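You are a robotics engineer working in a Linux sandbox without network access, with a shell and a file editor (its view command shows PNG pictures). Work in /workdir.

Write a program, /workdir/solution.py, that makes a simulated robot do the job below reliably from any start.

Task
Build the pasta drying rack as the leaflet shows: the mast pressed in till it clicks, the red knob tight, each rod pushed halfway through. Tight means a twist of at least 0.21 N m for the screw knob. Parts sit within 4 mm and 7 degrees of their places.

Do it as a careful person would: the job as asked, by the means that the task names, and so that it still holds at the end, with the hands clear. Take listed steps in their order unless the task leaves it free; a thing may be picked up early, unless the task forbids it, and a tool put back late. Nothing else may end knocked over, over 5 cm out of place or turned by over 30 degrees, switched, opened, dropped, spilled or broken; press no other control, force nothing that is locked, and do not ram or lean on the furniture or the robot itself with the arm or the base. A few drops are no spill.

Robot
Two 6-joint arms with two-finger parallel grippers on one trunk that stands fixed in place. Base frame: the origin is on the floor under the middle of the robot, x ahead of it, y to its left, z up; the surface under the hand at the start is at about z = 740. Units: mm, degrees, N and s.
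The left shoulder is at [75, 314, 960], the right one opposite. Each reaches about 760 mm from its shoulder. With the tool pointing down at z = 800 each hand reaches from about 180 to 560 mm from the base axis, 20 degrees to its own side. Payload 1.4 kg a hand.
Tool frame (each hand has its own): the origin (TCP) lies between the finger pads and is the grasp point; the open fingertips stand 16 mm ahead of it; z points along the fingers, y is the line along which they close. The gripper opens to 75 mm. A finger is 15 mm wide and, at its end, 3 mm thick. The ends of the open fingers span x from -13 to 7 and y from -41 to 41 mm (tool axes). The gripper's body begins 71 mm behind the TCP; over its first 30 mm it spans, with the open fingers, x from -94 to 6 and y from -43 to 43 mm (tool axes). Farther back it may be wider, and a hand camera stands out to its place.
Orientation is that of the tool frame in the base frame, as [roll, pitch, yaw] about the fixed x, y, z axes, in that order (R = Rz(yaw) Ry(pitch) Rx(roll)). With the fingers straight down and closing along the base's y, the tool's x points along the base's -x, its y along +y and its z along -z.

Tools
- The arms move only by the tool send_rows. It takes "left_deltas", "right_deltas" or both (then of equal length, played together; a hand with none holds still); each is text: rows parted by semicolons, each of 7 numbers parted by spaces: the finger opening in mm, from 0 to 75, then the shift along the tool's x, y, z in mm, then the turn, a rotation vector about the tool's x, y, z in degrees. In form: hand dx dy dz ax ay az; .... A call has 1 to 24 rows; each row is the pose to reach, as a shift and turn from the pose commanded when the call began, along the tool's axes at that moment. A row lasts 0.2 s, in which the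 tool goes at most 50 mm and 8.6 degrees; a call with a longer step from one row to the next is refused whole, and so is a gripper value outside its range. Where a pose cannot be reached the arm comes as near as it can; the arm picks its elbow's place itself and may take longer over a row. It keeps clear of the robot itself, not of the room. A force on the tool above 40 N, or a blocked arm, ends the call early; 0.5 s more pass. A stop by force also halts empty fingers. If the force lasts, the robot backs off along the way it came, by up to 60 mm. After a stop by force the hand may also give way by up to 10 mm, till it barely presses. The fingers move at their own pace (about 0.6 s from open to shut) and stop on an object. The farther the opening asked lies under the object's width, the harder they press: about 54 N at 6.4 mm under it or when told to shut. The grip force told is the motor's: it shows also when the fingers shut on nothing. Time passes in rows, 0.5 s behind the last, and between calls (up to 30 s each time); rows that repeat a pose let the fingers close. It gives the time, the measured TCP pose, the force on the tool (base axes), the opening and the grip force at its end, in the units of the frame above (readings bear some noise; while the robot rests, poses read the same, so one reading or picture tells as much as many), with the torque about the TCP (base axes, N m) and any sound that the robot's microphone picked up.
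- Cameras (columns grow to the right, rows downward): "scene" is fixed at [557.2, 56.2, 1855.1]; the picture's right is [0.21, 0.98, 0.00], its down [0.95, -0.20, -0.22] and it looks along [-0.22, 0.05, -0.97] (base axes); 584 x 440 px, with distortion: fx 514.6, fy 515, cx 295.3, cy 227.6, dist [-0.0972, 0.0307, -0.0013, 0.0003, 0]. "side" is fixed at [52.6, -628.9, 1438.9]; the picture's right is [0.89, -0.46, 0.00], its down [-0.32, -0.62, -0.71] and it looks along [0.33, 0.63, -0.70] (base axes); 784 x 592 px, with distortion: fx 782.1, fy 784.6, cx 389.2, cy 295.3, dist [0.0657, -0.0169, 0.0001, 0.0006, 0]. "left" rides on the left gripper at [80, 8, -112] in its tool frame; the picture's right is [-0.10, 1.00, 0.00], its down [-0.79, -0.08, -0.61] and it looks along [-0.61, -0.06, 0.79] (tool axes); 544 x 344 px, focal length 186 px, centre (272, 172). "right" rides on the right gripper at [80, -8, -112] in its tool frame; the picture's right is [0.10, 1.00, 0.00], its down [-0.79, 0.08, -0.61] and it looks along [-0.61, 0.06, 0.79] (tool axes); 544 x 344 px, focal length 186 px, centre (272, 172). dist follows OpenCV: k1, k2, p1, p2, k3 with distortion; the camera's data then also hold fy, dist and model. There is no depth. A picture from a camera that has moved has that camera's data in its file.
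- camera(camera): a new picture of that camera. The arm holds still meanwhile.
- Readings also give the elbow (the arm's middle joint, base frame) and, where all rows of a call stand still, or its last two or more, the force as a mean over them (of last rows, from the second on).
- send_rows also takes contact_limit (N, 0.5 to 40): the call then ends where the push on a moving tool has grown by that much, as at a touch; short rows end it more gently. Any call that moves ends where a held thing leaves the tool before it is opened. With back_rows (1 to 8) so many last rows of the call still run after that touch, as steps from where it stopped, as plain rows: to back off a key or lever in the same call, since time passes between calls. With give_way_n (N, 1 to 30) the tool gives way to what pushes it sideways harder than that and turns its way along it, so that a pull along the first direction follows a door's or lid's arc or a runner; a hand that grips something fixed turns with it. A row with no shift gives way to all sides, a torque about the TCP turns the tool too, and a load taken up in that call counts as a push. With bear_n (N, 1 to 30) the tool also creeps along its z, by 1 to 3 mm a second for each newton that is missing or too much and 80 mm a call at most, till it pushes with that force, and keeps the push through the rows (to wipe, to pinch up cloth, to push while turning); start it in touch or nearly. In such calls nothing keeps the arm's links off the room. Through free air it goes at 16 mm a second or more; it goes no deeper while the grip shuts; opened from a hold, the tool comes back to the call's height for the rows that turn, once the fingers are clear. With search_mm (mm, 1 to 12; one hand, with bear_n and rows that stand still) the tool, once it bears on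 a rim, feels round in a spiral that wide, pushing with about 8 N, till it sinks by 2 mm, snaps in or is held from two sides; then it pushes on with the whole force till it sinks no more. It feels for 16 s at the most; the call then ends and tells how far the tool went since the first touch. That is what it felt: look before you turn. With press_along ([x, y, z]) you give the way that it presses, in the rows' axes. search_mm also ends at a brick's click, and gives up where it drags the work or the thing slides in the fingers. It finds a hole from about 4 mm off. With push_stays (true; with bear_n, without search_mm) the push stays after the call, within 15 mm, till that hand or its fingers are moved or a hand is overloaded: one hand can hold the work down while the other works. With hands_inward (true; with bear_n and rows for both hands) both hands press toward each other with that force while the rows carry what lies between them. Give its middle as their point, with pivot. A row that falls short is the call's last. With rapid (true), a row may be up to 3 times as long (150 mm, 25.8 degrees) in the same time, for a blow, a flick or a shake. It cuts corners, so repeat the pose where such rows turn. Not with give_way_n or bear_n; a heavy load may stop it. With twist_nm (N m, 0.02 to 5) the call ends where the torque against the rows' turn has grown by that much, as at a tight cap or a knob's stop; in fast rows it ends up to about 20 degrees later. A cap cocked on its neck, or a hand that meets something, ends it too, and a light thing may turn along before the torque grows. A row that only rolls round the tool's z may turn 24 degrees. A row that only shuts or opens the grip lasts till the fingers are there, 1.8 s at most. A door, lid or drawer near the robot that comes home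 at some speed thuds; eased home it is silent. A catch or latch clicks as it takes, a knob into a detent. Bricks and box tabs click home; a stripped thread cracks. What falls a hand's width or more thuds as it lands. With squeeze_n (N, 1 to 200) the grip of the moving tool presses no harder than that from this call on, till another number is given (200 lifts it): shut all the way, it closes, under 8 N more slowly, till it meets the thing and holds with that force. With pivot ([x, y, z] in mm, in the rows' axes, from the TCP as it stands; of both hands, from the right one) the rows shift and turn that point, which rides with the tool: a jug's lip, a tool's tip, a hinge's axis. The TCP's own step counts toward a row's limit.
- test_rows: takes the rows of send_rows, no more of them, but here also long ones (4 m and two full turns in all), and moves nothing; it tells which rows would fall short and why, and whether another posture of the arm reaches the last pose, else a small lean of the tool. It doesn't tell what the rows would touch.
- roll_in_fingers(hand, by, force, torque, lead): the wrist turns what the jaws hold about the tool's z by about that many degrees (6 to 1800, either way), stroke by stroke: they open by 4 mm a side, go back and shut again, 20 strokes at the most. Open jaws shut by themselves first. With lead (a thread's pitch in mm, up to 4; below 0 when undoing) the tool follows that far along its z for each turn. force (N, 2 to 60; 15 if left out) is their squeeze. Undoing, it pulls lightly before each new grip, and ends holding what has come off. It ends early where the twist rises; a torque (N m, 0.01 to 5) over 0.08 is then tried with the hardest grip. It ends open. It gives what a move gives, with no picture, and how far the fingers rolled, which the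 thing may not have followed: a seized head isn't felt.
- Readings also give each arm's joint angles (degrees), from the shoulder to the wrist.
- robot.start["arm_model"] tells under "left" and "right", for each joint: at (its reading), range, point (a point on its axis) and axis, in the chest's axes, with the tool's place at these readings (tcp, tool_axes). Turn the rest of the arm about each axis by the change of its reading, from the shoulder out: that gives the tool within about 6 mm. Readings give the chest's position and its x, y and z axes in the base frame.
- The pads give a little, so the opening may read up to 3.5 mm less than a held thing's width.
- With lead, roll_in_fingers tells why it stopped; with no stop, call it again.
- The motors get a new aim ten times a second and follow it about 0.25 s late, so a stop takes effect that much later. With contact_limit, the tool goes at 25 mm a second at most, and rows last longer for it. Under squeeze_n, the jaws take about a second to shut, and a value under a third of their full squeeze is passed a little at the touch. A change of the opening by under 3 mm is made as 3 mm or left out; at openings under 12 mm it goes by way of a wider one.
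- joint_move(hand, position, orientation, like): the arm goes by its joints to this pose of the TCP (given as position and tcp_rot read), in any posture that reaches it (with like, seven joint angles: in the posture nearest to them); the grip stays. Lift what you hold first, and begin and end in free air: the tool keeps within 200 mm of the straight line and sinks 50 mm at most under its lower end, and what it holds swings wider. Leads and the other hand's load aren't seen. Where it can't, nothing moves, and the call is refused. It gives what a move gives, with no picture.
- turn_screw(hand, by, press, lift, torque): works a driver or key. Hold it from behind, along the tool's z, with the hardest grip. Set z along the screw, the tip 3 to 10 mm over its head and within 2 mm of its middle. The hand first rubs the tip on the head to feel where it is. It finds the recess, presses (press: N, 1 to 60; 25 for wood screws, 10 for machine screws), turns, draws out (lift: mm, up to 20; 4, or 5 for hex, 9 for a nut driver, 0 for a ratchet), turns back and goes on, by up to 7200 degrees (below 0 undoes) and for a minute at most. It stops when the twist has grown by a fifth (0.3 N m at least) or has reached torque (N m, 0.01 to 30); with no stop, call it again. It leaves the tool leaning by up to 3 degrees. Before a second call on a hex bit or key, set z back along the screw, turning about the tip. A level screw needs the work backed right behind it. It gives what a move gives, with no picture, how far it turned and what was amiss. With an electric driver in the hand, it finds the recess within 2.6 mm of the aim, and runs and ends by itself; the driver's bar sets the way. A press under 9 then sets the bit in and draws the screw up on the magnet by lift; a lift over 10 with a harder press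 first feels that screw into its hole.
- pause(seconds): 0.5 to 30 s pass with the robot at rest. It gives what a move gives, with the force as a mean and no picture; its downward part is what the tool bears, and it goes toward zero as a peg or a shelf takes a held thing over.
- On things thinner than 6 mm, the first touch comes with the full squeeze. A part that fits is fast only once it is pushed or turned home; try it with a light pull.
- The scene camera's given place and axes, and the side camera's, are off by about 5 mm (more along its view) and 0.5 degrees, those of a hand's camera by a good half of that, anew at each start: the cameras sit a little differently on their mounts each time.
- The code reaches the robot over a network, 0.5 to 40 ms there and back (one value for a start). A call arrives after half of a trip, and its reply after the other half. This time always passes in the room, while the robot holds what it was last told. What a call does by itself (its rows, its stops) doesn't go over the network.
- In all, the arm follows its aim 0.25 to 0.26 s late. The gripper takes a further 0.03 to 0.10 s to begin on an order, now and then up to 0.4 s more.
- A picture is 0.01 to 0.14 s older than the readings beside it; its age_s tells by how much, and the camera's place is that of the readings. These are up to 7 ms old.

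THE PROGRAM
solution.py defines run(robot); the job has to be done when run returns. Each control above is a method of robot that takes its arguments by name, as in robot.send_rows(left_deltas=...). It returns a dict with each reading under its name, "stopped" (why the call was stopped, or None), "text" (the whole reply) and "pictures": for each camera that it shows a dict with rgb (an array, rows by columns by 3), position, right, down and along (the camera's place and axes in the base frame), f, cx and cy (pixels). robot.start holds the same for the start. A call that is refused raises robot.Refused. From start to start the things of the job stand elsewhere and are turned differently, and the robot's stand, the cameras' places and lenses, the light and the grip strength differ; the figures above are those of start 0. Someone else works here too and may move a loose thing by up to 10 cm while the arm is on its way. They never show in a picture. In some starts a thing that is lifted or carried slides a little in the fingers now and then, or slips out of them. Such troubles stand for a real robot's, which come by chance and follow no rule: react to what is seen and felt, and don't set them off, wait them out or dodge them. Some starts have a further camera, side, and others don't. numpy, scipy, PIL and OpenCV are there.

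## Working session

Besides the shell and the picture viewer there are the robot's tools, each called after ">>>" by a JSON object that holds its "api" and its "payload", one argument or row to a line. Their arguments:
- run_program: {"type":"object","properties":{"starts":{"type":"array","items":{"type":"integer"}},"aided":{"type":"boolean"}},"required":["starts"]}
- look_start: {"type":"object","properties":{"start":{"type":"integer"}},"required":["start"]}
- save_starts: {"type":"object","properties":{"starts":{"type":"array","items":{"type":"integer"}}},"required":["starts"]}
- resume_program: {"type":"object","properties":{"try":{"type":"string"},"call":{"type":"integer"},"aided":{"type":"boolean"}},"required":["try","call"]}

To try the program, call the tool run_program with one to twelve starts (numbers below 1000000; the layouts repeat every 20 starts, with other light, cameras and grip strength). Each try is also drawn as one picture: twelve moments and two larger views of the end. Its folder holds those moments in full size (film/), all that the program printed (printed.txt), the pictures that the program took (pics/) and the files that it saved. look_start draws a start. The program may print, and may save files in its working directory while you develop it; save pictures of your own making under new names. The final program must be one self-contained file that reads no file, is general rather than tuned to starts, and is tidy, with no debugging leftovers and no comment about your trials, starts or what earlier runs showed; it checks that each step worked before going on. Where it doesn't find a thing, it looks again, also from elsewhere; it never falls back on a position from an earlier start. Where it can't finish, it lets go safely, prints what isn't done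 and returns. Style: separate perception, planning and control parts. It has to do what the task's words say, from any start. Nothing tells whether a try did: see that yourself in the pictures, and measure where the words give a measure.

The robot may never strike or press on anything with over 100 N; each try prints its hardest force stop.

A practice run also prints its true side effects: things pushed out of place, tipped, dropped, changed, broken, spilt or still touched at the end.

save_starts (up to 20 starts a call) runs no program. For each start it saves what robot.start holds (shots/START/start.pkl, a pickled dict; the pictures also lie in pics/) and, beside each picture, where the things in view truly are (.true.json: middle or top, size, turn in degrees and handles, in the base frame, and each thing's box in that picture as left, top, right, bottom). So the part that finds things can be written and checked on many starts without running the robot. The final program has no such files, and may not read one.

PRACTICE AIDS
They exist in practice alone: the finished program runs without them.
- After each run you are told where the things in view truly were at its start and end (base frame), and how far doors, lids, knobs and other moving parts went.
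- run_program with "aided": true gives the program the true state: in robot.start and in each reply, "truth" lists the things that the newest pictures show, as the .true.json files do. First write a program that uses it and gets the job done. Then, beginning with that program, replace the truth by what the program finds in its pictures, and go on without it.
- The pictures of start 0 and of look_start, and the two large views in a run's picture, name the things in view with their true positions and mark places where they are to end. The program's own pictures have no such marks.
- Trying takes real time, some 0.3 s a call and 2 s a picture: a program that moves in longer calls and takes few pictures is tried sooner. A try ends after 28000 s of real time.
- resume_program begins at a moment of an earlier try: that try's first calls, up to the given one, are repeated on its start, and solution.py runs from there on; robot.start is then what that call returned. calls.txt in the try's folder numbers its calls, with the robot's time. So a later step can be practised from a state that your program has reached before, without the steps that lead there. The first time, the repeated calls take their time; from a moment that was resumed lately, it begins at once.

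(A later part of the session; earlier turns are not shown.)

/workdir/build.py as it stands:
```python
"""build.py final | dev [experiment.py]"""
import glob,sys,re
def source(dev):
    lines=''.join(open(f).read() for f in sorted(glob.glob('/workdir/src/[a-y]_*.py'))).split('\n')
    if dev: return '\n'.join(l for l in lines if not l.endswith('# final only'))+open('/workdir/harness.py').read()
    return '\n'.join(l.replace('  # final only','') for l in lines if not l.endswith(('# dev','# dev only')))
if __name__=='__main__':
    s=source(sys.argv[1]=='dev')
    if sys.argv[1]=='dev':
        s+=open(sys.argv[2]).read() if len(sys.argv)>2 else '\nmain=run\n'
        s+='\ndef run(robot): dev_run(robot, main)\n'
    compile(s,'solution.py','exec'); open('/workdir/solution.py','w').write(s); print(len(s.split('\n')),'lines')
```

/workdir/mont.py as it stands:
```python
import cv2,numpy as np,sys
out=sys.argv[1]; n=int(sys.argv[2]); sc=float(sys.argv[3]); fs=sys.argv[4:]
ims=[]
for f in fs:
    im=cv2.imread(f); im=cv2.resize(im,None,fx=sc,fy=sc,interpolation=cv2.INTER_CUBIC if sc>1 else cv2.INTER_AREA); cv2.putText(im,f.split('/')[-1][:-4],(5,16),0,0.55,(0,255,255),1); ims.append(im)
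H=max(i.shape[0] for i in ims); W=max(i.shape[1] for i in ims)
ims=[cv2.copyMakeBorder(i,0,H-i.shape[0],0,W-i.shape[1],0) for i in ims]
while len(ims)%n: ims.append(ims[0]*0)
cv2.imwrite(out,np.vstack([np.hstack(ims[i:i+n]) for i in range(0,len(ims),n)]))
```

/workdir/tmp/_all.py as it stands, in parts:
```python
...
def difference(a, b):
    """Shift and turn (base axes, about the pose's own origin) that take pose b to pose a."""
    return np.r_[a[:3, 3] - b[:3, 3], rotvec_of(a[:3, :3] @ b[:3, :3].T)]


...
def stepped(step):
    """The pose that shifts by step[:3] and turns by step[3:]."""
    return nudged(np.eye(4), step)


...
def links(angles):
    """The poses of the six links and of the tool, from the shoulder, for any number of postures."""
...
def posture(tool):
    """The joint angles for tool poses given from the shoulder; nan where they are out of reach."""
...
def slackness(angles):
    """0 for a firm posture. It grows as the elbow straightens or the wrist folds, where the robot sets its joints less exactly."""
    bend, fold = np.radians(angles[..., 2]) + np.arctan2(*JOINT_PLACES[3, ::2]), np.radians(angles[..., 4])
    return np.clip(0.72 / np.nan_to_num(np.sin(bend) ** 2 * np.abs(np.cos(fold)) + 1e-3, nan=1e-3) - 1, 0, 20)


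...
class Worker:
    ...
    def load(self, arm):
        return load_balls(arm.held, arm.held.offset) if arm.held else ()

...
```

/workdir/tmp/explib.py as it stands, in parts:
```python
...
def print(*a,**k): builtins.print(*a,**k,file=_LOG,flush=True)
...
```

```bash
cd /workdir && cat > tmp/q2.py <<'E'
from dev import *
rows=[]
for d in sorted(glob.glob('runs/02[57]_start*')):
    run=d[5:]
    try: tr={t[0]:t for t in pickle.load(open(d+'/traces.pkl','rb'))}
    except Exception: continue
    f=open(d+'/log.pkl','rb'); st=pickle.load(f)
    if isinstance(st,tuple): log=st[1][:300]
    else:
        log=[]
        for i in range(300):
            try: n,k,o=pickle.load(f); o.pop('pictures',None); log.append((n,k,o))
            except Exception: break
    for i,(n,k,o) in enumerate(log):
        c=i+1
        if n!='send_rows': continue
        side='left' if 'left_deltas' in k else 'right'
        R=np.array([[float(x) for x in r.split()] for r in k[side+'_deltas'].split(';')])
        if c in tr: aim=tr[c][5]; mot=tr[c][4]; blocked=False
        elif c-1 in tr and o.get('stopped') and tr[c-1][1]==side:
            aim=posture(links(tr[c-1][5])[6]@stepped(R[-1,1:])); mot=tr[c-1][4]; blocked=True
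        else: continue
        e=difference(links(aim)[6],links(mot)[6])
        if np.linalg.norm(e[:3])>55 or blocked:
            rows.append((np.linalg.norm(e[:3]),np.linalg.norm(e[3:]),np.abs(aim-mot).max(),run,c,blocked,len(R),o.get('heard',''),np.linalg.norm(o.get(side+'_contact_force',0)),aim-mot))
for r in sorted(rows): print('%.0f mm %.1f deg maxlag %.1f %s %d %s rows %d %s F %.0f %s'%r)
E
./py tmp/q2.py
```

```text
57 mm 11.4 deg maxlag 5.5 027_start72 239 False rows 9  F 10 [3.18 1.45 -2.50 -3.72 -5.53 4.76]
58 mm 14.6 deg maxlag 9.0 027_start69 81 False rows 9  F 13 [0.32 0.19 2.76 9.02 4.64 -2.39]
59 mm 16.8 deg maxlag 12.1 027_start75 85 False rows 8  F 8 [2.38 -0.61 0.22 5.48 -12.07 4.80]
60 mm 12.1 deg maxlag 8.2 027_start71 121 False rows 12  F 12 [3.42 1.58 -0.77 2.25 -8.23 6.72]
60 mm 12.7 deg maxlag 9.1 027_start70 60 False rows 6  F 5 [0.35 2.25 0.88 9.08 -0.42 1.04]
60 mm 10.0 deg maxlag 5.4 027_start71 84 False rows 5  F 8 [0.21 3.48 0.99 5.45 0.80 0.12]
60 mm 15.9 deg maxlag 9.7 025_start3 103 False rows 13  F 14 [-0.42 -0.03 2.44 9.72 6.64 -2.57]
60 mm 16.7 deg maxlag 10.7 027_start73 74 False rows 9  F 14 [1.18 0.40 3.13 10.73 1.60 -2.67]
61 mm 9.8 deg maxlag 5.7 027_start74 60 False rows 11  F 16 [-0.05 -4.33 -3.56 -2.33 -5.74 2.65]
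61 mm 13.6 deg maxlag 7.3 027_start68 267 False rows 5  F 12 [-0.72 1.87 2.84 7.30 6.91 -0.79]
61 mm 13.3 deg maxlag 7.1 027_start68 217 False rows 10  F 10 [0.06 3.36 2.22 6.31 7.15 -0.89]
62 mm 12.3 deg maxlag 5.8 027_start68 192 False rows 3  F 12 [0.42 3.83 2.49 5.81 5.13 -1.02]
63 mm 15.9 deg maxlag 10.5 027_start69 82 False rows 9  F 12 [0.48 0.12 3.07 10.51 4.95 -1.78]
63 mm 10.7 deg maxlag 5.1 027_start68 195 False rows 7  F 15 [0.58 3.49 3.88 3.18 5.06 -1.16]
63 mm 14.4 deg maxlag 7.1 027_start68 219 False rows 6  F 9 [-0.55 3.42 2.64 7.12 5.02 0.16]
63 mm 14.2 deg maxlag 7.3 025_start0 45 False rows 6 snap F 15 [0.37 3.10 2.68 6.03 -7.27 -0.38]
63 mm 14.5 deg maxlag 10.1 025_start5 84 False rows 10  F 9 [3.21 -0.73 1.35 5.01 -10.10 1.62]
64 mm 16.9 deg maxlag 8.9 027_start75 86 False rows 9  F 10 [-2.62 -1.87 -0.78 -5.48 8.90 -5.71]
64 mm 16.2 deg maxlag 11.7 025_start5 85 False rows 9  F 8 [3.31 -0.07 0.02 5.03 -11.68 3.10]
64 mm 15.9 deg maxlag 9.4 027_start70 76 False rows 10  F 13 [0.84 -0.35 2.83 9.35 -7.92 1.93]
65 mm 12.9 deg maxlag 4.9 027_start68 190 False rows 3  F 14 [0.40 3.47 3.74 4.93 4.51 0.04]
65 mm 16.1 deg maxlag 9.8 027_start76 118 False rows 9  F 9 [-3.06 -1.67 0.43 -6.92 9.76 -3.09]
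66 mm 16.1 deg maxlag 8.7 025_start4 61 False rows 11  F 11 [-1.67 -0.01 2.97 8.75 6.83 -2.52]
66 mm 11.8 deg maxlag 7.3 027_start76 99 False rows 6  F 5 [0.03 1.98 2.32 7.30 -0.00 0.95]
66 mm 14.1 deg maxlag 7.2 027_start68 196 False rows 3  F 12 [0.47 2.47 3.64 7.15 6.12 -0.45]
66 mm 12.5 deg maxlag 7.0 027_start68 226 False rows 8  F 14 [-0.41 3.24 3.83 3.68 7.00 -0.74]
67 mm 14.3 deg maxlag 6.8 027_start68 197 False rows 3  F 12 [0.39 3.88 2.53 6.83 6.33 -0.32]
67 mm 18.1 deg maxlag 10.3 025_start3 104 False rows 10  F 12 [-0.51 0.38 2.61 10.32 7.42 -3.51]
67 mm 17.8 deg maxlag 9.6 025_start3 105 False rows 9  F 11 [-0.57 0.08 3.28 9.63 7.14 -3.66]
68 mm 17.4 deg maxlag 10.2 027_start68 52 False rows 11  F 12 [-0.86 0.04 2.61 10.23 9.15 -1.85]
68 mm 15.7 deg maxlag 6.9 027_start74 56 False rows 6  F 15 [0.10 3.74 3.41 6.88 6.34 0.40]
69 mm 13.2 deg maxlag 6.0 027_start72 240 False rows 9  F 11 [3.25 3.86 -5.07 -5.88 -5.97 4.33]
69 mm 15.2 deg maxlag 7.9 027_start68 264 False rows 11  F 11 [0.14 3.75 2.40 7.85 7.48 -1.04]
69 mm 18.5 deg maxlag 10.5 025_start3 106 False rows 9  F 12 [-0.65 0.27 2.94 10.54 8.05 -3.03]
69 mm 13.6 deg maxlag 12.2 027_start74 97 False rows 8  F 22 [-2.60 3.45 3.34 -2.81 8.71 -12.25]
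69 mm 14.3 deg maxlag 5.8 027_start68 191 False rows 3  F 15 [0.49 3.74 3.70 5.81 5.07 0.26]
70 mm 14.8 deg maxlag 6.7 027_start68 199 False rows 3  F 13 [-0.25 4.09 2.93 6.69 5.43 -0.08]
70 mm 15.9 deg maxlag 7.8 027_start68 198 False rows 3  F 12 [0.29 2.83 3.49 7.83 6.31 0.63]
70 mm 12.7 deg maxlag 6.4 027_start68 203 False rows 9  F 16 [-0.06 4.01 3.71 4.21 6.38 -1.22]
70 mm 13.3 deg maxlag 5.8 027_start68 274 False rows 8  F 16 [0.26 3.85 3.93 4.49 5.84 -0.34]
71 mm 15.8 deg maxlag 7.4 027_start68 205 False rows 3  F 11 [0.25 3.80 2.82 7.43 6.90 0.35]
71 mm 16.5 deg maxlag 8.7 027_start68 204 False rows 3  F 12 [0.12 2.92 3.16 8.73 6.77 0.41]
71 mm 15.7 deg maxlag 8.2 027_start68 200 False rows 3  F 12 [0.10 2.89 3.44 8.23 6.40 -0.28]
72 mm 16.1 deg maxlag 8.5 027_start68 227 False rows 3  F 12 [-0.03 2.71 3.54 8.48 6.93 -0.29]
72 mm 14.0 deg maxlag 10.1 027_start75 66 False rows 6  F 12 [0.14 3.34 2.97 2.84 -10.08 -0.65]
72 mm 16.4 deg maxlag 8.2 027_start68 206 False rows 3  F 13 [0.11 2.71 3.74 8.17 6.53 0.55]
72 mm 17.1 deg maxlag 8.8 027_start68 266 False rows 7  F 11 [-0.54 3.88 2.26 8.75 8.01 0.13]
72 mm 16.4 deg maxlag 8.5 027_start68 228 False rows 3  F 12 [0.04 3.96 2.32 8.55 7.78 -0.47]
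72 mm 14.8 deg maxlag 6.4 027_start72 93 False rows 5  F 11 [0.54 2.96 3.28 6.40 -5.94 -0.76]
73 mm 16.8 deg maxlag 10.3 027_start75 80 False rows 10  F 12 [2.81 -0.58 2.22 7.36 -10.32 2.95]
73 mm 13.7 deg maxlag 7.0 027_start71 117 False rows 12  F 12 [4.13 -0.55 2.33 4.36 -6.97 4.66]
73 mm 17.1 deg maxlag 12.2 027_start76 115 False rows 15  F 8 [3.27 1.53 0.90 4.48 -12.19 1.70]
73 mm 13.5 deg maxlag 12.7 027_start74 98 False rows 5  F 24 [-2.84 4.03 3.57 -1.83 7.47 -12.69]
74 mm 16.0 deg maxlag 7.9 027_start68 207 False rows 3  F 14 [-0.41 4.43 2.67 7.91 6.00 -0.37]
75 mm 19.7 deg maxlag 13.3 027_start76 117 False rows 14  F 6 [3.35 1.44 1.48 5.14 -13.27 4.37]
75 mm 14.9 deg maxlag 14.8 027_start77 63 False rows 5 snap F 18 [-0.08 4.58 1.07 -6.32 -14.79 0.58]
75 mm 15.7 deg maxlag 15.7 027_start74 100 False rows 24  F 30 [-2.09 5.39 4.23 -4.01 5.62 -15.69]
76 mm 17.0 deg maxlag 8.9 027_start68 230 False rows 3  F 14 [0.07 2.76 3.70 8.86 7.98 -0.37]
76 mm 14.5 deg maxlag 13.6 027_start74 99 False rows 5  F 24 [-2.76 4.22 3.69 -1.76 7.62 -13.55]
76 mm 16.6 deg maxlag 8.3 027_start68 229 False rows 3  F 14 [0.11 3.86 3.13 7.73 8.34 -0.46]
76 mm 17.1 deg maxlag 9.0 027_start68 276 False rows 3  F 13 [0.09 4.07 2.76 9.01 6.79 -0.16]
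76 mm 14.5 deg maxlag 7.4 027_start68 234 False rows 7  F 16 [-0.26 4.35 3.73 4.97 7.42 -0.95]
76 mm 14.9 deg maxlag 9.5 027_start71 120 False rows 12  F 11 [4.69 -0.09 1.48 3.78 -9.46 6.99]
76 mm 20.4 deg maxlag 11.5 027_start70 77 False rows 9  F 11 [1.11 0.23 3.03 11.48 -9.49 3.25]
76 mm 17.1 deg maxlag 8.6 027_start68 231 False rows 3  F 13 [0.03 4.26 2.58 8.63 8.09 -0.42]
77 mm 17.0 deg maxlag 9.3 027_start68 275 False rows 3  F 13 [0.11 2.81 3.88 9.30 6.37 -0.19]
77 mm 21.0 deg maxlag 11.8 025_start3 107 False rows 7  F 12 [-1.05 0.28 3.25 11.76 9.36 -3.55]
78 mm 14.6 deg maxlag 7.2 027_start68 211 False rows 9  F 16 [-0.12 4.64 3.62 5.51 7.17 -1.39]
79 mm 16.9 deg maxlag 8.9 027_start68 277 False rows 3  F 13 [0.11 4.38 2.94 8.94 7.10 -1.13]
79 mm 17.5 deg maxlag 8.8 025_start4 48 False rows 7  F 13 [-0.16 4.48 2.90 8.84 4.38 0.76]
79 mm 17.4 deg maxlag 8.9 027_start68 235 False rows 3  F 14 [-0.01 3.01 4.16 8.90 7.20 -0.26]
79 mm 17.7 deg maxlag 9.0 027_start68 271 False rows 7  F 14 [0.14 4.09 3.93 9.03 4.95 -0.10]
80 mm 18.2 deg maxlag 9.0 027_start68 212 False rows 3  F 14 [0.04 2.91 4.16 8.97 7.87 0.57]
80 mm 14.3 deg maxlag 8.6 025_start2 54 False rows 8  F 14 [0.23 4.83 2.96 3.15 -8.65 -0.38]
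80 mm 17.8 deg maxlag 8.8 027_start68 236 False rows 3  F 14 [0.11 4.38 3.01 8.83 8.00 -0.42]
81 mm 21.5 deg maxlag 12.0 027_start70 78 False rows 8  F 11 [2.12 0.33 2.75 11.95 -10.23 3.46]
81 mm 15.1 deg maxlag 7.9 027_start68 242 False rows 7  F 17 [-0.33 4.42 4.15 5.35 7.89 -1.48]
81 mm 17.8 deg maxlag 11.9 027_start71 123 False rows 6  F 14 [4.34 0.95 -1.24 -4.73 -11.87 5.00]
81 mm 15.7 deg maxlag 9.0 027_start71 119 False rows 12  F 14 [4.87 -0.22 1.70 4.67 -9.03 7.16]
81 mm 18.7 deg maxlag 9.6 027_start68 278 False rows 3  F 14 [0.12 3.09 4.07 9.61 7.21 0.66]
82 mm 17.8 deg maxlag 8.6 027_start68 279 False rows 3  F 14 [0.14 4.39 3.45 8.56 7.32 -0.20]
82 mm 15.4 deg maxlag 7.6 027_start68 282 False rows 7  F 18 [-0.07 4.77 4.12 5.30 7.58 -1.01]
83 mm 21.0 deg maxlag 13.3 027_start75 87 False rows 5  F 12 [-3.43 -1.60 -1.53 -5.02 13.27 -6.74]
83 mm 18.8 deg maxlag 9.2 027_start68 237 False rows 3  F 14 [0.05 3.05 4.32 9.22 7.93 0.57]
83 mm 21.6 deg maxlag 12.4 025_start4 62 False rows 6  F 12 [-1.94 0.56 3.15 12.36 8.96 -3.30]
84 mm 18.6 deg maxlag 9.1 027_start68 238 False rows 3  F 14 [0.09 4.67 3.03 9.15 8.28 -0.21]
84 mm 18.8 deg maxlag 8.9 027_start68 284 False rows 3  F 14 [0.17 4.42 3.63 8.94 7.64 0.28]
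85 mm 22.2 deg maxlag 13.8 027_start75 84 False rows 11  F 11 [3.65 -0.09 1.96 8.44 -13.81 5.11]
85 mm 16.9 deg maxlag 8.8 027_start71 118 False rows 11  F 13 [4.60 -0.05 2.03 5.96 -8.77 7.17]
85 mm 18.9 deg maxlag 9.5 027_start68 286 False rows 3  F 14 [0.17 4.69 3.17 9.51 7.92 -0.23]
85 mm 16.1 deg maxlag 8.3 027_start68 250 False rows 8  F 17 [-0.42 4.60 4.41 5.68 8.29 -1.31]
85 mm 19.9 deg maxlag 10.3 027_start68 283 False rows 3  F 13 [0.03 3.30 4.10 10.27 7.83 0.88]
85 mm 17.9 deg maxlag 8.7 027_start68 239 False rows 3  F 16 [-0.37 4.92 3.35 8.71 7.63 -1.22]
86 mm 19.1 deg maxlag 9.3 027_start68 254 False rows 3  F 14 [-0.36 4.58 3.90 9.30 6.12 0.23]
86 mm 16.6 deg maxlag 6.6 027_start68 40 False rows 7  F 15 [-0.01 4.99 3.26 6.58 6.02 0.83]
86 mm 23.1 deg maxlag 11.5 027_start68 53 False rows 7  F 12 [-2.41 0.42 3.01 11.37 11.49 -4.71]
86 mm 16.0 deg maxlag 7.6 027_start68 290 False rows 7  F 19 [-0.20 5.34 3.85 6.07 7.61 -1.60]
86 mm 19.5 deg maxlag 10.8 027_start68 285 False rows 3  F 14 [0.07 3.51 3.90 10.77 7.56 -0.25]
87 mm 18.3 deg maxlag 9.4 027_start68 287 False rows 3  F 16 [0.21 4.83 3.31 9.45 8.12 -1.54]
87 mm 17.3 deg maxlag 8.9 027_start73 58 False rows 7  F 14 [-0.24 5.21 2.51 8.85 4.20 0.17]
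87 mm 17.4 deg maxlag 8.6 027_start72 241 False rows 8  F 13 [3.52 3.63 -5.98 -7.62 -8.57 4.79]
87 mm 18.9 deg maxlag 9.2 027_start68 216 False rows 3  F 16 [-0.74 5.02 3.26 9.24 7.40 -0.50]
88 mm 21.4 deg maxlag 14.4 027_start76 116 False rows 14  F 8 [4.07 1.82 1.41 5.41 -14.42 4.05]
88 mm 19.6 deg maxlag 10.5 027_start68 215 False rows 3  F 15 [-0.05 3.51 4.08 10.52 8.11 -0.33]
88 mm 21.6 deg maxlag 11.9 027_start75 81 False rows 9  F 12 [3.22 -0.12 2.75 8.82 -11.87 6.00]
88 mm 20.4 deg maxlag 10.4 027_start68 243 False rows 3  F 15 [-0.04 3.50 4.19 10.42 8.43 0.60]
88 mm 18.3 deg maxlag 8.2 027_start68 208 False rows 3  F 17 [-0.54 4.55 4.44 8.16 6.96 -0.40]
88 mm 16.2 deg maxlag 6.8 025_start5 70 False rows 6  F 16 [-0.12 5.01 3.58 6.78 -6.45 0.53]
89 mm 16.3 deg maxlag 7.7 027_start68 258 False rows 8  F 20 [0.01 5.08 4.65 5.72 7.71 -1.37]
89 mm 19.0 deg maxlag 8.9 027_start68 244 False rows 3  F 16 [-0.58 4.92 3.65 8.92 7.95 -0.45]
89 mm 20.4 deg maxlag 10.0 027_start68 291 False rows 3  F 15 [-0.35 3.33 4.60 10.04 7.90 0.91]
89 mm 20.6 deg maxlag 10.3 027_start68 245 False rows 3  F 15 [-0.07 3.40 4.36 10.33 8.61 0.78]
89 mm 16.0 deg maxlag 6.1 027_start72 124 False rows 7  F 13 [0.54 5.51 2.38 5.72 -6.13 -1.02]
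89 mm 20.1 deg maxlag 10.1 027_start68 252 False rows 3  F 15 [-0.01 4.72 3.32 10.12 8.94 -0.22]
89 mm 17.0 deg maxlag 6.8 027_start67 56 False rows 6 snap F 16 [0.30 5.23 3.42 6.78 6.05 0.59]
89 mm 17.2 deg maxlag 8.8 027_start69 45 False rows 6  F 15 [0.50 6.06 1.72 8.84 -2.84 0.24]
90 mm 20.2 deg maxlag 10.8 027_start68 247 False rows 3  F 15 [-0.11 3.59 4.13 10.82 8.48 -0.28]
90 mm 19.5 deg maxlag 9.1 027_start68 246 False rows 3  F 15 [-0.03 4.71 3.78 9.08 8.99 -0.28]
90 mm 20.0 deg maxlag 10.2 027_start68 292 False rows 3  F 15 [-0.04 5.09 3.15 10.17 8.53 -0.44]
90 mm 23.8 deg maxlag 14.3 027_start75 83 False rows 10  F 11 [3.50 0.16 2.16 9.14 -14.28 6.09]
90 mm 20.9 deg maxlag 10.8 027_start68 251 False rows 3  F 15 [-0.12 3.51 4.33 10.79 8.34 0.70]
91 mm 16.1 deg maxlag 6.4 027_start72 171 False rows 8  F 13 [0.42 5.68 2.26 6.10 -6.42 -0.67]
91 mm 20.0 deg maxlag 10.2 027_start68 261 False rows 3  F 16 [0.00 5.00 3.99 10.17 6.79 -0.46]
91 mm 20.6 deg maxlag 11.2 027_start68 253 False rows 3  F 16 [-0.06 3.72 4.06 11.19 8.72 -0.37]
92 mm 22.9 deg maxlag 13.3 027_start75 82 False rows 9  F 12 [3.65 0.11 2.55 9.51 -13.25 5.18]
93 mm 17.3 deg maxlag 8.6 027_start68 298 False rows 8  F 20 [-0.42 5.26 4.57 6.47 8.60 -1.83]
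94 mm 19.0 deg maxlag 14.1 025_start2 55 False rows 6  F 16 [-0.28 4.11 3.95 4.71 -14.05 -0.28]
94 mm 20.3 deg maxlag 9.9 027_start68 295 False rows 3  F 17 [-0.60 5.18 3.84 9.88 8.13 -0.62]
94 mm 20.4 deg maxlag 9.8 027_start68 213 False rows 3  F 18 [0.07 4.97 4.21 9.85 7.79 -0.23]
96 mm 22.1 deg maxlag 11.4 027_start68 294 False rows 3  F 15 [-0.13 3.82 4.52 11.43 8.65 0.66]
96 mm 22.1 deg maxlag 11.8 027_start68 259 False rows 3  F 16 [0.16 3.96 4.35 11.76 8.52 0.45]
96 mm 20.1 deg maxlag 9.2 027_start68 214 False rows 3  F 17 [-0.37 4.85 4.81 9.24 7.63 -0.55]
96 mm 22.9 deg maxlag 14.2 025_start4 49 False rows 6  F 15 [0.19 3.87 3.28 14.19 7.12 0.53]
98 mm 22.0 deg maxlag 11.7 027_start68 299 False rows 3  F 16 [-0.17 3.84 4.71 11.71 9.08 -0.39]
99 mm 22.8 deg maxlag 11.9 027_start68 263 False rows 3  F 17 [0.09 4.00 4.80 11.87 8.85 0.47]
101 mm 20.9 deg maxlag 11.2 025_start5 71 False rows 5 snap F 15 [-0.25 4.36 3.52 11.24 -10.06 0.88]
102 mm 22.0 deg maxlag 10.7 027_start68 293 False rows 3  F 19 [-0.48 5.34 4.61 10.68 8.07 -0.42]
102 mm 17.8 deg maxlag 8.1 027_start66 74 False rows 7  F 16 [-0.16 6.72 2.14 8.05 2.99 -0.60]
102 mm 21.7 deg maxlag 10.5 027_start68 255 False rows 3  F 19 [-0.08 5.10 4.86 10.49 8.99 -0.95]
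102 mm 21.2 deg maxlag 10.3 027_start72 125 False rows 6  F 14 [0.57 4.37 4.05 8.81 -10.34 -1.20]
103 mm 20.5 deg maxlag 12.3 025_start1 40 False rows 7 snap F 17 [-0.00 4.76 2.95 12.25 -2.63 -0.64]
103 mm 18.6 deg maxlag 9.7 025_start3 91 False rows 7  F 15 [-0.01 5.99 2.76 9.70 2.12 -0.00]
105 mm 21.2 deg maxlag 10.6 027_start72 172 False rows 6  F 14 [0.29 4.74 3.88 8.80 -10.61 -0.93]
105 mm 22.1 deg maxlag 10.7 027_start68 262 False rows 3  F 19 [0.17 5.26 5.15 10.67 8.81 -0.93]
105 mm 23.2 deg maxlag 11.5 027_start68 260 False rows 3  F 18 [0.01 5.33 4.68 11.51 8.60 0.03]
106 mm 21.8 deg maxlag 10.2 027_start72 94 False rows 5  F 14 [0.61 4.62 3.73 10.00 -10.21 -0.83]
107 mm 22.4 deg maxlag 13.1 027_start69 46 False rows 6 snap F 15 [0.61 5.75 3.35 13.13 -3.80 -0.24]
107 mm 22.2 deg maxlag 10.4 027_start68 41 False rows 5 snap F 19 [0.29 6.09 2.98 10.45 10.14 0.43]
108 mm 24.0 deg maxlag 11.4 027_start68 300 False rows 3  F 19 [-0.05 5.03 5.24 11.43 9.86 0.29]
108 mm 20.2 deg maxlag 10.0 025_start3 70 False rows 8  F 15 [-0.05 6.03 3.40 9.99 1.66 0.78]
109 mm 20.0 deg maxlag 13.7 027_start75 67 False rows 6 snap F 20 [0.27 6.84 2.96 4.01 -13.74 -0.78]
110 mm 23.3 deg maxlag 13.7 027_start73 59 False rows 5  F 15 [0.21 4.55 4.08 13.69 7.44 -0.19]
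117 mm 24.2 deg maxlag 16.4 025_start3 71 True rows 5  F 2 [0.46 5.20 2.96 16.43 3.94 -0.79]
117 mm 23.0 deg maxlag 14.8 027_start70 61 False rows 7 snap F 15 [0.33 4.46 3.39 14.82 -0.32 0.73]
118 mm 24.8 deg maxlag 16.8 025_start2 56 False rows 6 snap F 18 [-0.24 5.27 4.35 8.55 -16.82 -0.20]
123 mm 27.0 deg maxlag 16.5 025_start4 50 False rows 6 snap F 23 [0.55 6.68 3.27 16.51 7.04 -0.29]
126 mm 26.0 deg maxlag 12.5 027_start72 95 True rows 6  F 2 [0.58 6.21 3.51 12.53 -11.15 -1.20]
128 mm 25.3 deg maxlag 15.5 025_start3 92 True rows 6 snap F 2 [0.58 5.12 5.07 15.55 4.49 -0.87]
128 mm 27.6 deg maxlag 16.7 027_start72 242 True rows 6  F 2 [2.99 2.74 -7.55 -16.66 -10.37 4.80]
129 mm 27.3 deg maxlag 13.2 027_start72 126 True rows 6  F 3 [0.54 5.96 3.71 13.21 -12.80 -1.18]
132 mm 23.3 deg maxlag 11.7 027_start66 75 False rows 5 snap F 20 [0.22 7.86 4.10 11.68 2.85 0.47]
134 mm 23.5 deg maxlag 14.3 027_start76 100 True rows 7 snap F 2 [0.74 6.47 2.55 14.29 -0.50 0.94]
135 mm 22.5 deg maxlag 10.8 027_start71 85 True rows 6 snap F 3 [0.32 6.53 4.62 10.85 2.33 0.81]
138 mm 29.8 deg maxlag 17.1 027_start73 60 True rows 4 snap F 3 [0.50 7.14 3.67 17.10 9.30 0.65]
142 mm 29.0 deg maxlag 13.4 027_start72 173 True rows 6 snap F 2 [0.50 6.17 5.24 13.42 -13.28 -0.92]
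```

```bash
cd /workdir && cat > tmp/q3.py <<'E'
from dev import *
run=sys.argv[1]; a,b=map(int,sys.argv[2:4])
for t in pickle.load(open(f'runs/{run}/traces.pkl','rb')):
    if a<=t[0]<=b: print(t[0],t[1][0],'mot',t[4].round(1),'want-mot',(t[3]-t[4]).round(1),'lag',(t[5]-t[4]).round(1),'ways',t[6].round(0),'slack %.1f'%slackness(t[4]),t[7])
E
./py tmp/q3.py 027_start72 200 237; grep -v "STATE\|trials" runs/027_start68/log.txt | cut -c1-170 | awk '$1>=160 && $1<=235' | grep -v " pic .*sup [01]\.[09][0-9]/[0-9]* $"
```

```text
201 r mot [42.70 33.00 120.50 -33.00 43.40 20.60] want-mot [-0.20 2.90 -1.70 -1.10 1.30 0.10] lag [0.40 4.00 -2.40 -2.20 2.10 0.90] ways [1.00 1.00 -1.00 -1.00 1.00 1.00] slack 0.1 True
203 r mot [37.90 41.00 113.30 -35.40 38.80 17.20] want-mot [0.20 2.10 -3.10 0.50 1.10 0.10] lag [-0.10 3.90 -4.40 -1.00 0.70 -0.30] ways [-1.00 1.00 -1.00 -1.00 -1.00 -1.00] slack 0.0 True
204 r mot [37.30 41.00 112.90 -35.10 38.80 17.30] want-mot [0.10 1.80 -2.00 -0.30 0.00 -0.10] lag [-0.00 3.90 -3.70 -0.50 0.70 0.20] ways [-1.00 1.00 -1.00 0.00 0.00 0.00] slack 0.0 True
205 r mot [37.40 41.20 112.90 -35.10 38.30 17.20] want-mot [-0.10 1.50 -2.00 -0.00 0.20 0.10] lag [0.10 3.90 -4.00 -0.30 0.40 0.40] ways [0.00 1.00 -1.00 0.00 -1.00 0.00] slack 0.0 True
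206 r mot [37.30 41.30 112.70 -35.00 38.20 17.30] want-mot [0.00 1.40 -1.90 -0.10 0.60 -0.10] lag [0.20 4.10 -4.10 -0.30 1.90 0.20] ways [0.00 1.00 -1.00 0.00 1.00 0.00] slack 0.0 True
207 r mot [41.20 31.70 123.20 -32.80 41.60 19.90] want-mot [0.20 2.30 -2.50 -1.10 0.20 0.00] lag [0.60 1.50 -2.00 -0.50 1.80 0.90] ways [1.00 -1.00 1.00 1.00 1.00 1.00] slack 0.1 False
210 r mot [42.10 34.80 120.10 -33.10 43.30 20.10] want-mot [0.10 1.30 -1.80 -0.90 0.30 0.00] lag [0.60 3.90 -3.90 -2.00 1.90 0.90] ways [1.00 1.00 -1.00 -1.00 1.00 1.00] slack 0.1 True
212 r mot [38.00 42.10 112.10 -35.40 39.00 16.90] want-mot [-0.10 0.90 -1.50 -0.10 0.20 -0.00] lag [-0.20 3.90 -4.10 -1.70 0.40 -0.40] ways [-1.00 1.00 -1.00 -1.00 -1.00 -1.00] slack 0.0 True
213 r mot [36.70 42.10 113.50 -36.70 36.50 16.80] want-mot [0.00 0.10 -1.40 0.20 -0.10 0.10] lag [-0.20 1.30 -2.60 -1.50 0.10 0.30] ways [-1.00 0.00 0.00 -1.00 -1.00 0.00] slack 0.0 True
214 r mot [36.80 42.10 112.60 -34.60 36.30 17.10] want-mot [-0.10 -0.00 -1.00 -0.60 0.20 0.10] lag [0.10 1.10 -3.70 -0.00 1.10 0.90] ways [0.00 0.00 -1.00 1.00 0.00 1.00] slack 0.0 True
215 r mot [36.80 42.00 112.40 -34.30 36.30 17.20] want-mot [0.00 0.10 -1.10 -0.30 0.30 0.10] lag [0.20 1.20 -4.20 -1.00 1.90 1.00] ways [0.00 0.00 -1.00 0.00 1.00 1.00] slack 0.0 True
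216 r mot [40.40 32.40 122.80 -32.80 39.50 19.70] want-mot [0.30 2.20 -2.20 -0.60 0.20 0.10] lag [0.80 1.40 -1.90 -0.50 2.10 1.10] ways [1.00 -1.00 1.00 1.00 1.00 1.00] slack 0.0 False
219 l mot [61.40 -52.10 124.30 50.00 2.20 -1.70] want-mot [-0.60 0.70 0.10 0.20 -0.80 -0.40] lag [-0.30 -0.00 0.70 1.10 -1.50 -1.00] ways [1.00 -1.00 1.00 1.00 -1.00 -1.00] slack 0.0 True
220 r mot [-6.30 -48.70 122.80 57.90 -4.60 -6.40] want-mot [5.90 -2.30 2.80 -2.30 4.00 4.50] lag [5.70 -2.60 3.10 -2.10 4.10 4.10] ways [-1.00 -1.00 1.00 1.00 -1.00 -1.00] slack 0.0 True
222 r mot [42.40 33.40 120.00 -33.10 42.40 19.90] want-mot [-0.10 2.50 -1.20 -1.50 0.90 -0.10] lag [0.50 4.00 -2.40 -2.60 2.00 0.70] ways [1.00 1.00 -1.00 -1.00 1.00 1.00] slack 0.1 True
224 r mot [38.00 40.60 113.80 -35.50 38.00 16.90] want-mot [0.20 2.00 -2.60 -0.20 1.30 0.10] lag [-0.10 3.90 -4.00 -1.70 0.90 -0.40] ways [-1.00 1.00 -1.00 -1.00 -1.00 -1.00] slack 0.0 True
225 r mot [37.60 40.70 113.80 -35.60 38.00 16.80] want-mot [-0.10 1.60 -2.20 0.10 -0.00 0.10] lag [-0.20 3.80 -4.00 -0.40 0.70 0.20] ways [-1.00 1.00 -1.00 0.00 0.00 0.00] slack 0.0 True
226 r mot [37.70 41.00 113.60 -35.60 38.00 16.90] want-mot [-0.10 1.30 -2.00 -0.00 0.20 -0.10] lag [0.10 3.80 -4.10 -0.60 1.60 0.10] ways [0.00 1.00 -1.00 0.00 1.00 0.00] slack 0.0 True
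227 r mot [37.60 41.10 113.50 -35.60 38.10 16.90] want-mot [0.00 1.30 -2.10 -0.00 0.50 0.00] lag [0.20 4.00 -4.40 -0.50 2.00 0.10] ways [0.00 1.00 -1.00 0.00 1.00 0.00] slack 0.0 True
228 r mot [41.60 31.50 123.80 -33.10 41.40 19.40] want-mot [0.20 2.40 -2.30 -1.50 0.30 0.20] lag [0.70 1.60 -1.80 -0.90 2.00 0.90] ways [1.00 -1.00 1.00 1.00 1.00 1.00] slack 0.1 False
231 r mot [42.30 34.20 121.00 -34.60 42.50 19.60] want-mot [0.10 1.40 -1.70 -0.30 0.40 0.10] lag [0.60 4.00 -3.90 -1.80 2.00 0.70] ways [1.00 1.00 -1.00 -1.00 1.00 1.00] slack 0.1 True
233 r mot [38.00 41.80 113.10 -36.50 38.20 16.30] want-mot [-0.00 0.80 -1.60 0.30 0.30 0.10] lag [-0.20 3.90 -4.20 -1.40 0.40 -0.30] ways [-1.00 1.00 -1.00 -1.00 -1.00 -1.00] slack 0.0 True
234 r mot [36.70 41.70 114.40 -37.30 35.60 16.30] want-mot [0.10 0.10 -1.30 -0.30 0.00 0.00] lag [-0.10 1.30 -2.60 -1.80 0.30 0.20] ways [-1.00 0.00 0.00 -1.00 -1.00 0.00] slack 0.0 True
235 r mot [36.70 41.70 114.10 -37.40 34.90 16.30] want-mot [-0.00 -0.00 -1.00 0.10 0.30 -0.00] lag [0.20 1.20 -3.80 -0.40 0.60 0.20] ways [0.00 0.00 -1.00 0.00 -1.00 0.00] slack 0.0 True
236 r mot [36.80 41.70 113.40 -37.30 35.10 16.30] want-mot [-0.00 0.00 -0.30 -0.10 0.10 -0.00] lag [0.20 1.20 -3.40 -0.60 1.80 0.20] ways [0.00 0.00 -1.00 0.00 1.00 0.00] slack 0.0 True
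 163  272.3   pic 0163_scene sup 0.98/1071 knob:0.00/8
 165  276.2 found spacer [201.10 459.23 754.00] False
 166  279.9 take spacer left -11.74 [-7.81 0.00 12.74] [-0.42 -0.04 -0.91]
 171  287.5 at grip [-0.14 0.18 -0.08 0.13 -0.24 -0.07]
 172  288.6 grip width 25.10 28.00
 174  290.5 in hand [1.29 0.60 -1.45 0.00 3.21 0.10] [0.90 20.00]
 174  290.5 approach spacer left -11.10 stop 0.00 [386.97 39.10 1006.97] [0.92 0.14 -0.37]
 175  296.6 doubts [0.86 1.00 1.68]
 178  301.8   pic 0177_left sup 0.79/62 space:0.55/20 mast:0.78/18
 178  301.8 in hand [0.27 -0.03 0.56 0.35 -0.67 0.38] [0.55 20.00 1.00 28.00]
 178  301.8   align True 46.99 [0.17 -1.77 0.00 0.67 -0.66 -0.52] [0.35 0.36]
 186  310.6   pic 0185_left sup 0.83/83 space:0.56/18 mast:0.79/24
 186  310.6 in hand [0.15 -0.53 -0.06 0.21 -0.67 0.39] [0.56 18.00 1.00 32.00]
 186  310.6   align True 26.25 [3.74 -1.62 0.00 -3.75 -4.50 0.91] [0.25 0.30]
 194  319.3   pic 0193_left sup 0.86/81 space:0.56/18
 194  319.3 in hand [-0.03 -0.35 0.64 0.08 -0.79 0.05] [0.56 18.00 0.97 32.00]
 194  319.3   align True 26.35 [7.11 -2.56 0.00 -3.19 -4.22 1.40] [0.24 0.28]
 202  328.1   pic 0201_left sup 0.88/80 space:0.59/17
 202  328.1 in hand [-0.20 -0.13 0.47 -0.01 -0.24 0.18] [0.59 17.00 0.97 32.00]
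 202  328.1   align True 26.65 [7.66 -2.94 0.00 -5.02 -5.01 0.69] [0.24 0.27]
 210  337.0   pic 0209_left sup 0.88/80 space:0.59/17
 210  337.0 in hand [0.01 -0.07 -0.09 0.02 -0.02 0.10] [0.59 17.00 0.94 32.00]
 210  337.0   align True 26.54 [8.11 -2.98 0.00 -4.06 -4.53 1.22] [0.23 0.27]
 217  348.5   push 0.0 N left 73.45 [6.92 -4.98 0.00 -0.97 -0.97 1.04] [0.06 3.36 2.22 6.31 7.15 -0.89]
 218  350.1   push 1.5 N left 74.33 [4.85 -5.15 0.00 -3.59 -1.68 0.42] [-0.87 0.93 3.10 6.53 6.15 0.39]
 219  351.8   push 3.0 N left 73.00 [6.90 -3.49 0.00 -0.51 -1.04 1.14] [-0.55 3.42 2.64 7.12 5.02 0.16]
 221  351.8   pic 0220_left sup 0.86/81 space:0.59/17
 221  351.8 in hand [-0.19 0.03 0.45 -0.13 0.00 -0.02] [0.59 17.00 1.00 32.00]
 221  351.8   stuck at 25.64 [7.64 -3.28 0.00 -0.68 -1.20 1.34]
 225  355.6   pic 0224_left sup 0.88/80 space:0.59/17
 225  355.6 in hand [0.17 0.03 -0.08 -0.01 -0.22 0.07] [0.59 17.00 1.00 32.00]
 225  355.6   align True 26.38 [7.66 -3.17 0.00 -5.13 -3.63 1.20] [0.24 0.28]
 233  364.2   pic 0232_left sup 0.86/80 space:0.59/17
 233  364.2 in hand [0.26 -0.03 -0.67 0.02 0.19 0.12] [0.59 17.00 1.00 32.00]
 233  364.2   align True 26.11 [7.52 -3.34 0.00 -3.63 -3.25 1.54] [0.22 0.28]
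```

```bash
cd /workdir && grep -v "STATE\|trials" runs/027_start68/log.txt | cut -c1-150 | awk '($1<=4 && /spacer/) || ($1>=145 && $1<=170)' | grep -v push; ls runs/027_start68/fit | awk -F_ '$1>=160 && $1<=186' | tr '\n' ' '; python3 mont.py tmp/m.png 2 0.8 runs/027_start68/fit/0163_scene.jpg runs/027_start68/fit/0165_left.jpg runs/027_start68/fit/0168_left.jpg runs/027_start68/fit/0174_left.jpg runs/027_start68/fit/0185_left.jpg runs/027_start68/fit/0186_right.jpg
cat > tmp/q4.py <<'E'
from dev import *
f=open('runs/027_start72/log.pkl','rb'); pickle.load(f)
for i in range(1,238):
    n,k,o=pickle.load(f)
    if i>=200 and 'right_contact_force' in o: print(i,o['right_contact_force'],o['right_position'],o['right_elbow'])
E
./py tmp/q4.py | head -24
```

```text
   3    6.2 found spacer [191.84 329.71 753.00] True
   3    6.2 found spacer [621.39 210.23 753.00] True
 145  229.5   pic 0144_left sup 0.99/480 
 145  229.5   pic 0145_right sup 0.98/466 
 145  229.5 released medium block 0.12 [0.16 -0.18 -0.00 0.08 -0.03 -0.12] [1.00 38.00 0.99 74.00]
 145  229.5 DONE put the medium block on
 145  229.5 fetch spacer None [None]
 145  229.5 drag spacer left -35.00 [193.27 331.05 776.64] [-0.32 -0.75 -0.57] [27.74 64.27 -0.00] 3.00
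 148  239.0   pic 0148_left sup 0.78/167 rod:0.27/11 rod:0.43/14 rod:0.29/14 rod:0.41/17
 155  253.8   pic 0155_scene sup 0.98/1071 knob:0.00/8
 155  253.8 found spacer [204.77 351.55 754.00] False
 155  253.8   pic 0155_scene sup 1.00/46 
 155  253.8 fetch spacer None [None]
 155  253.8 drag spacer left -12.34 [202.82 327.82 774.46] [-0.02 -0.26 -0.97] [9.90 119.59 -0.00] 0.00
 157  260.9   pic 0157_left sup 0.98/739 
 163  272.3   pic 0163_scene sup 0.98/1071 knob:0.00/8
 165  276.2   pic 0165_left sup 0.99/342 
 165  276.2 found spacer [201.10 459.23 754.00] False
 165  276.2   pic 0165_left sup 0.91/34 
 166  279.9 take spacer left -11.74 [-7.81 0.00 12.74] [-0.42 -0.04 -0.91]
 168  283.5   pic 0168_left sup 0.99/138 
0163_scene.jpg 0165_left.jpg 0168_left.jpg 0174_left.jpg 0177_left.jpg 0178_right.jpg 0185_left.jpg 0186_right.jpg 200 [-0.5, 0.9, 0.9] [251.1, -312.1, 1068.6] [-117.1, -281.0, 1135.0]
201 [-0.1, -0.4, 1.7] [484.6, -47.9, 849.0] [179.9, -189.1, 1181.0]
203 [-3.1, -1.7, 2.1] [527.0, -56.2, 825.4] [212.0, -180.9, 1159.0]
204 [-1.3, -1.8, 1.2] [530.7, -59.9, 826.5] [214.1, -183.1, 1159.1]
205 [-3.0, -2.4, 2.0] [529.9, -58.2, 824.2] [214.1, -182.0, 1158.9]
206 [-2.9, -2.6, 1.5] [530.7, -57.5, 824.5] [214.0, -182.0, 1158.1]
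207 [3.2, 0.6, -1.3] [480.1, -63.6, 842.6] [179.1, -195.2, 1184.9]
208 [2.3, 1.5, -2.0] [480.1, -63.6, 842.6] [179.1, -195.2, 1184.9]
209 [2.7, 0.9, -2.0] [475.4, -68.9, 838.8] [177.7, -197.0, 1186.0]
210 [-1.8, -3.1, 1.2] [486.6, -53.2, 837.4] [186.0, -186.1, 1177.0]
212 [-3.1, -1.3, 1.1] [529.9, -52.9, 822.4] [215.1, -178.9, 1156.0]
213 [2.2, 2.1, -1.0] [530.3, -59.5, 816.9] [218.0, -181.9, 1156.1]
214 [0.1, -0.3, -2.6] [530.5, -57.9, 815.9] [218.0, -181.9, 1156.1]
215 [-0.4, -0.3, -1.7] [531.0, -57.7, 816.6] [218.0, -181.9, 1156.1]
216 [2.3, 0.5, -2.7] [483.1, -63.4, 837.7] [183.0, -195.1, 1182.9]
217 [2.6, 1.7, -1.2] [483.0, -63.6, 837.5] [183.0, -195.1, 1182.9]
218 [2.1, 2.0, -2.6] [481.5, -66.0, 836.8] [181.9, -195.9, 1183.8]
219 [2.3, 1.6, -2.3] [481.3, -66.2, 837.0] [181.9, -195.9, 1183.8]
220 [1.3, 2.3, -2.2] [249.8, -312.3, 1065.5] [-116.9, -280.2, 1133.9]
222 [-0.3, -0.2, 0.8] [487.8, -46.6, 848.4] [181.8, -189.1, 1180.0]
224 [-2.7, -1.7, 1.2] [524.8, -53.8, 825.2] [211.0, -182.0, 1159.9]
225 [-2.1, -1.6, 2.0] [526.9, -57.4, 825.4] [212.0, -183.0, 1160.1]
226 [-2.2, -2.2, 0.7] [526.7, -56.4, 823.3] [212.9, -182.1, 1159.0]
227 [-3.2, -1.5, 2.1] [527.0, -56.6, 823.0] [212.9, -182.1, 1159.0]
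```

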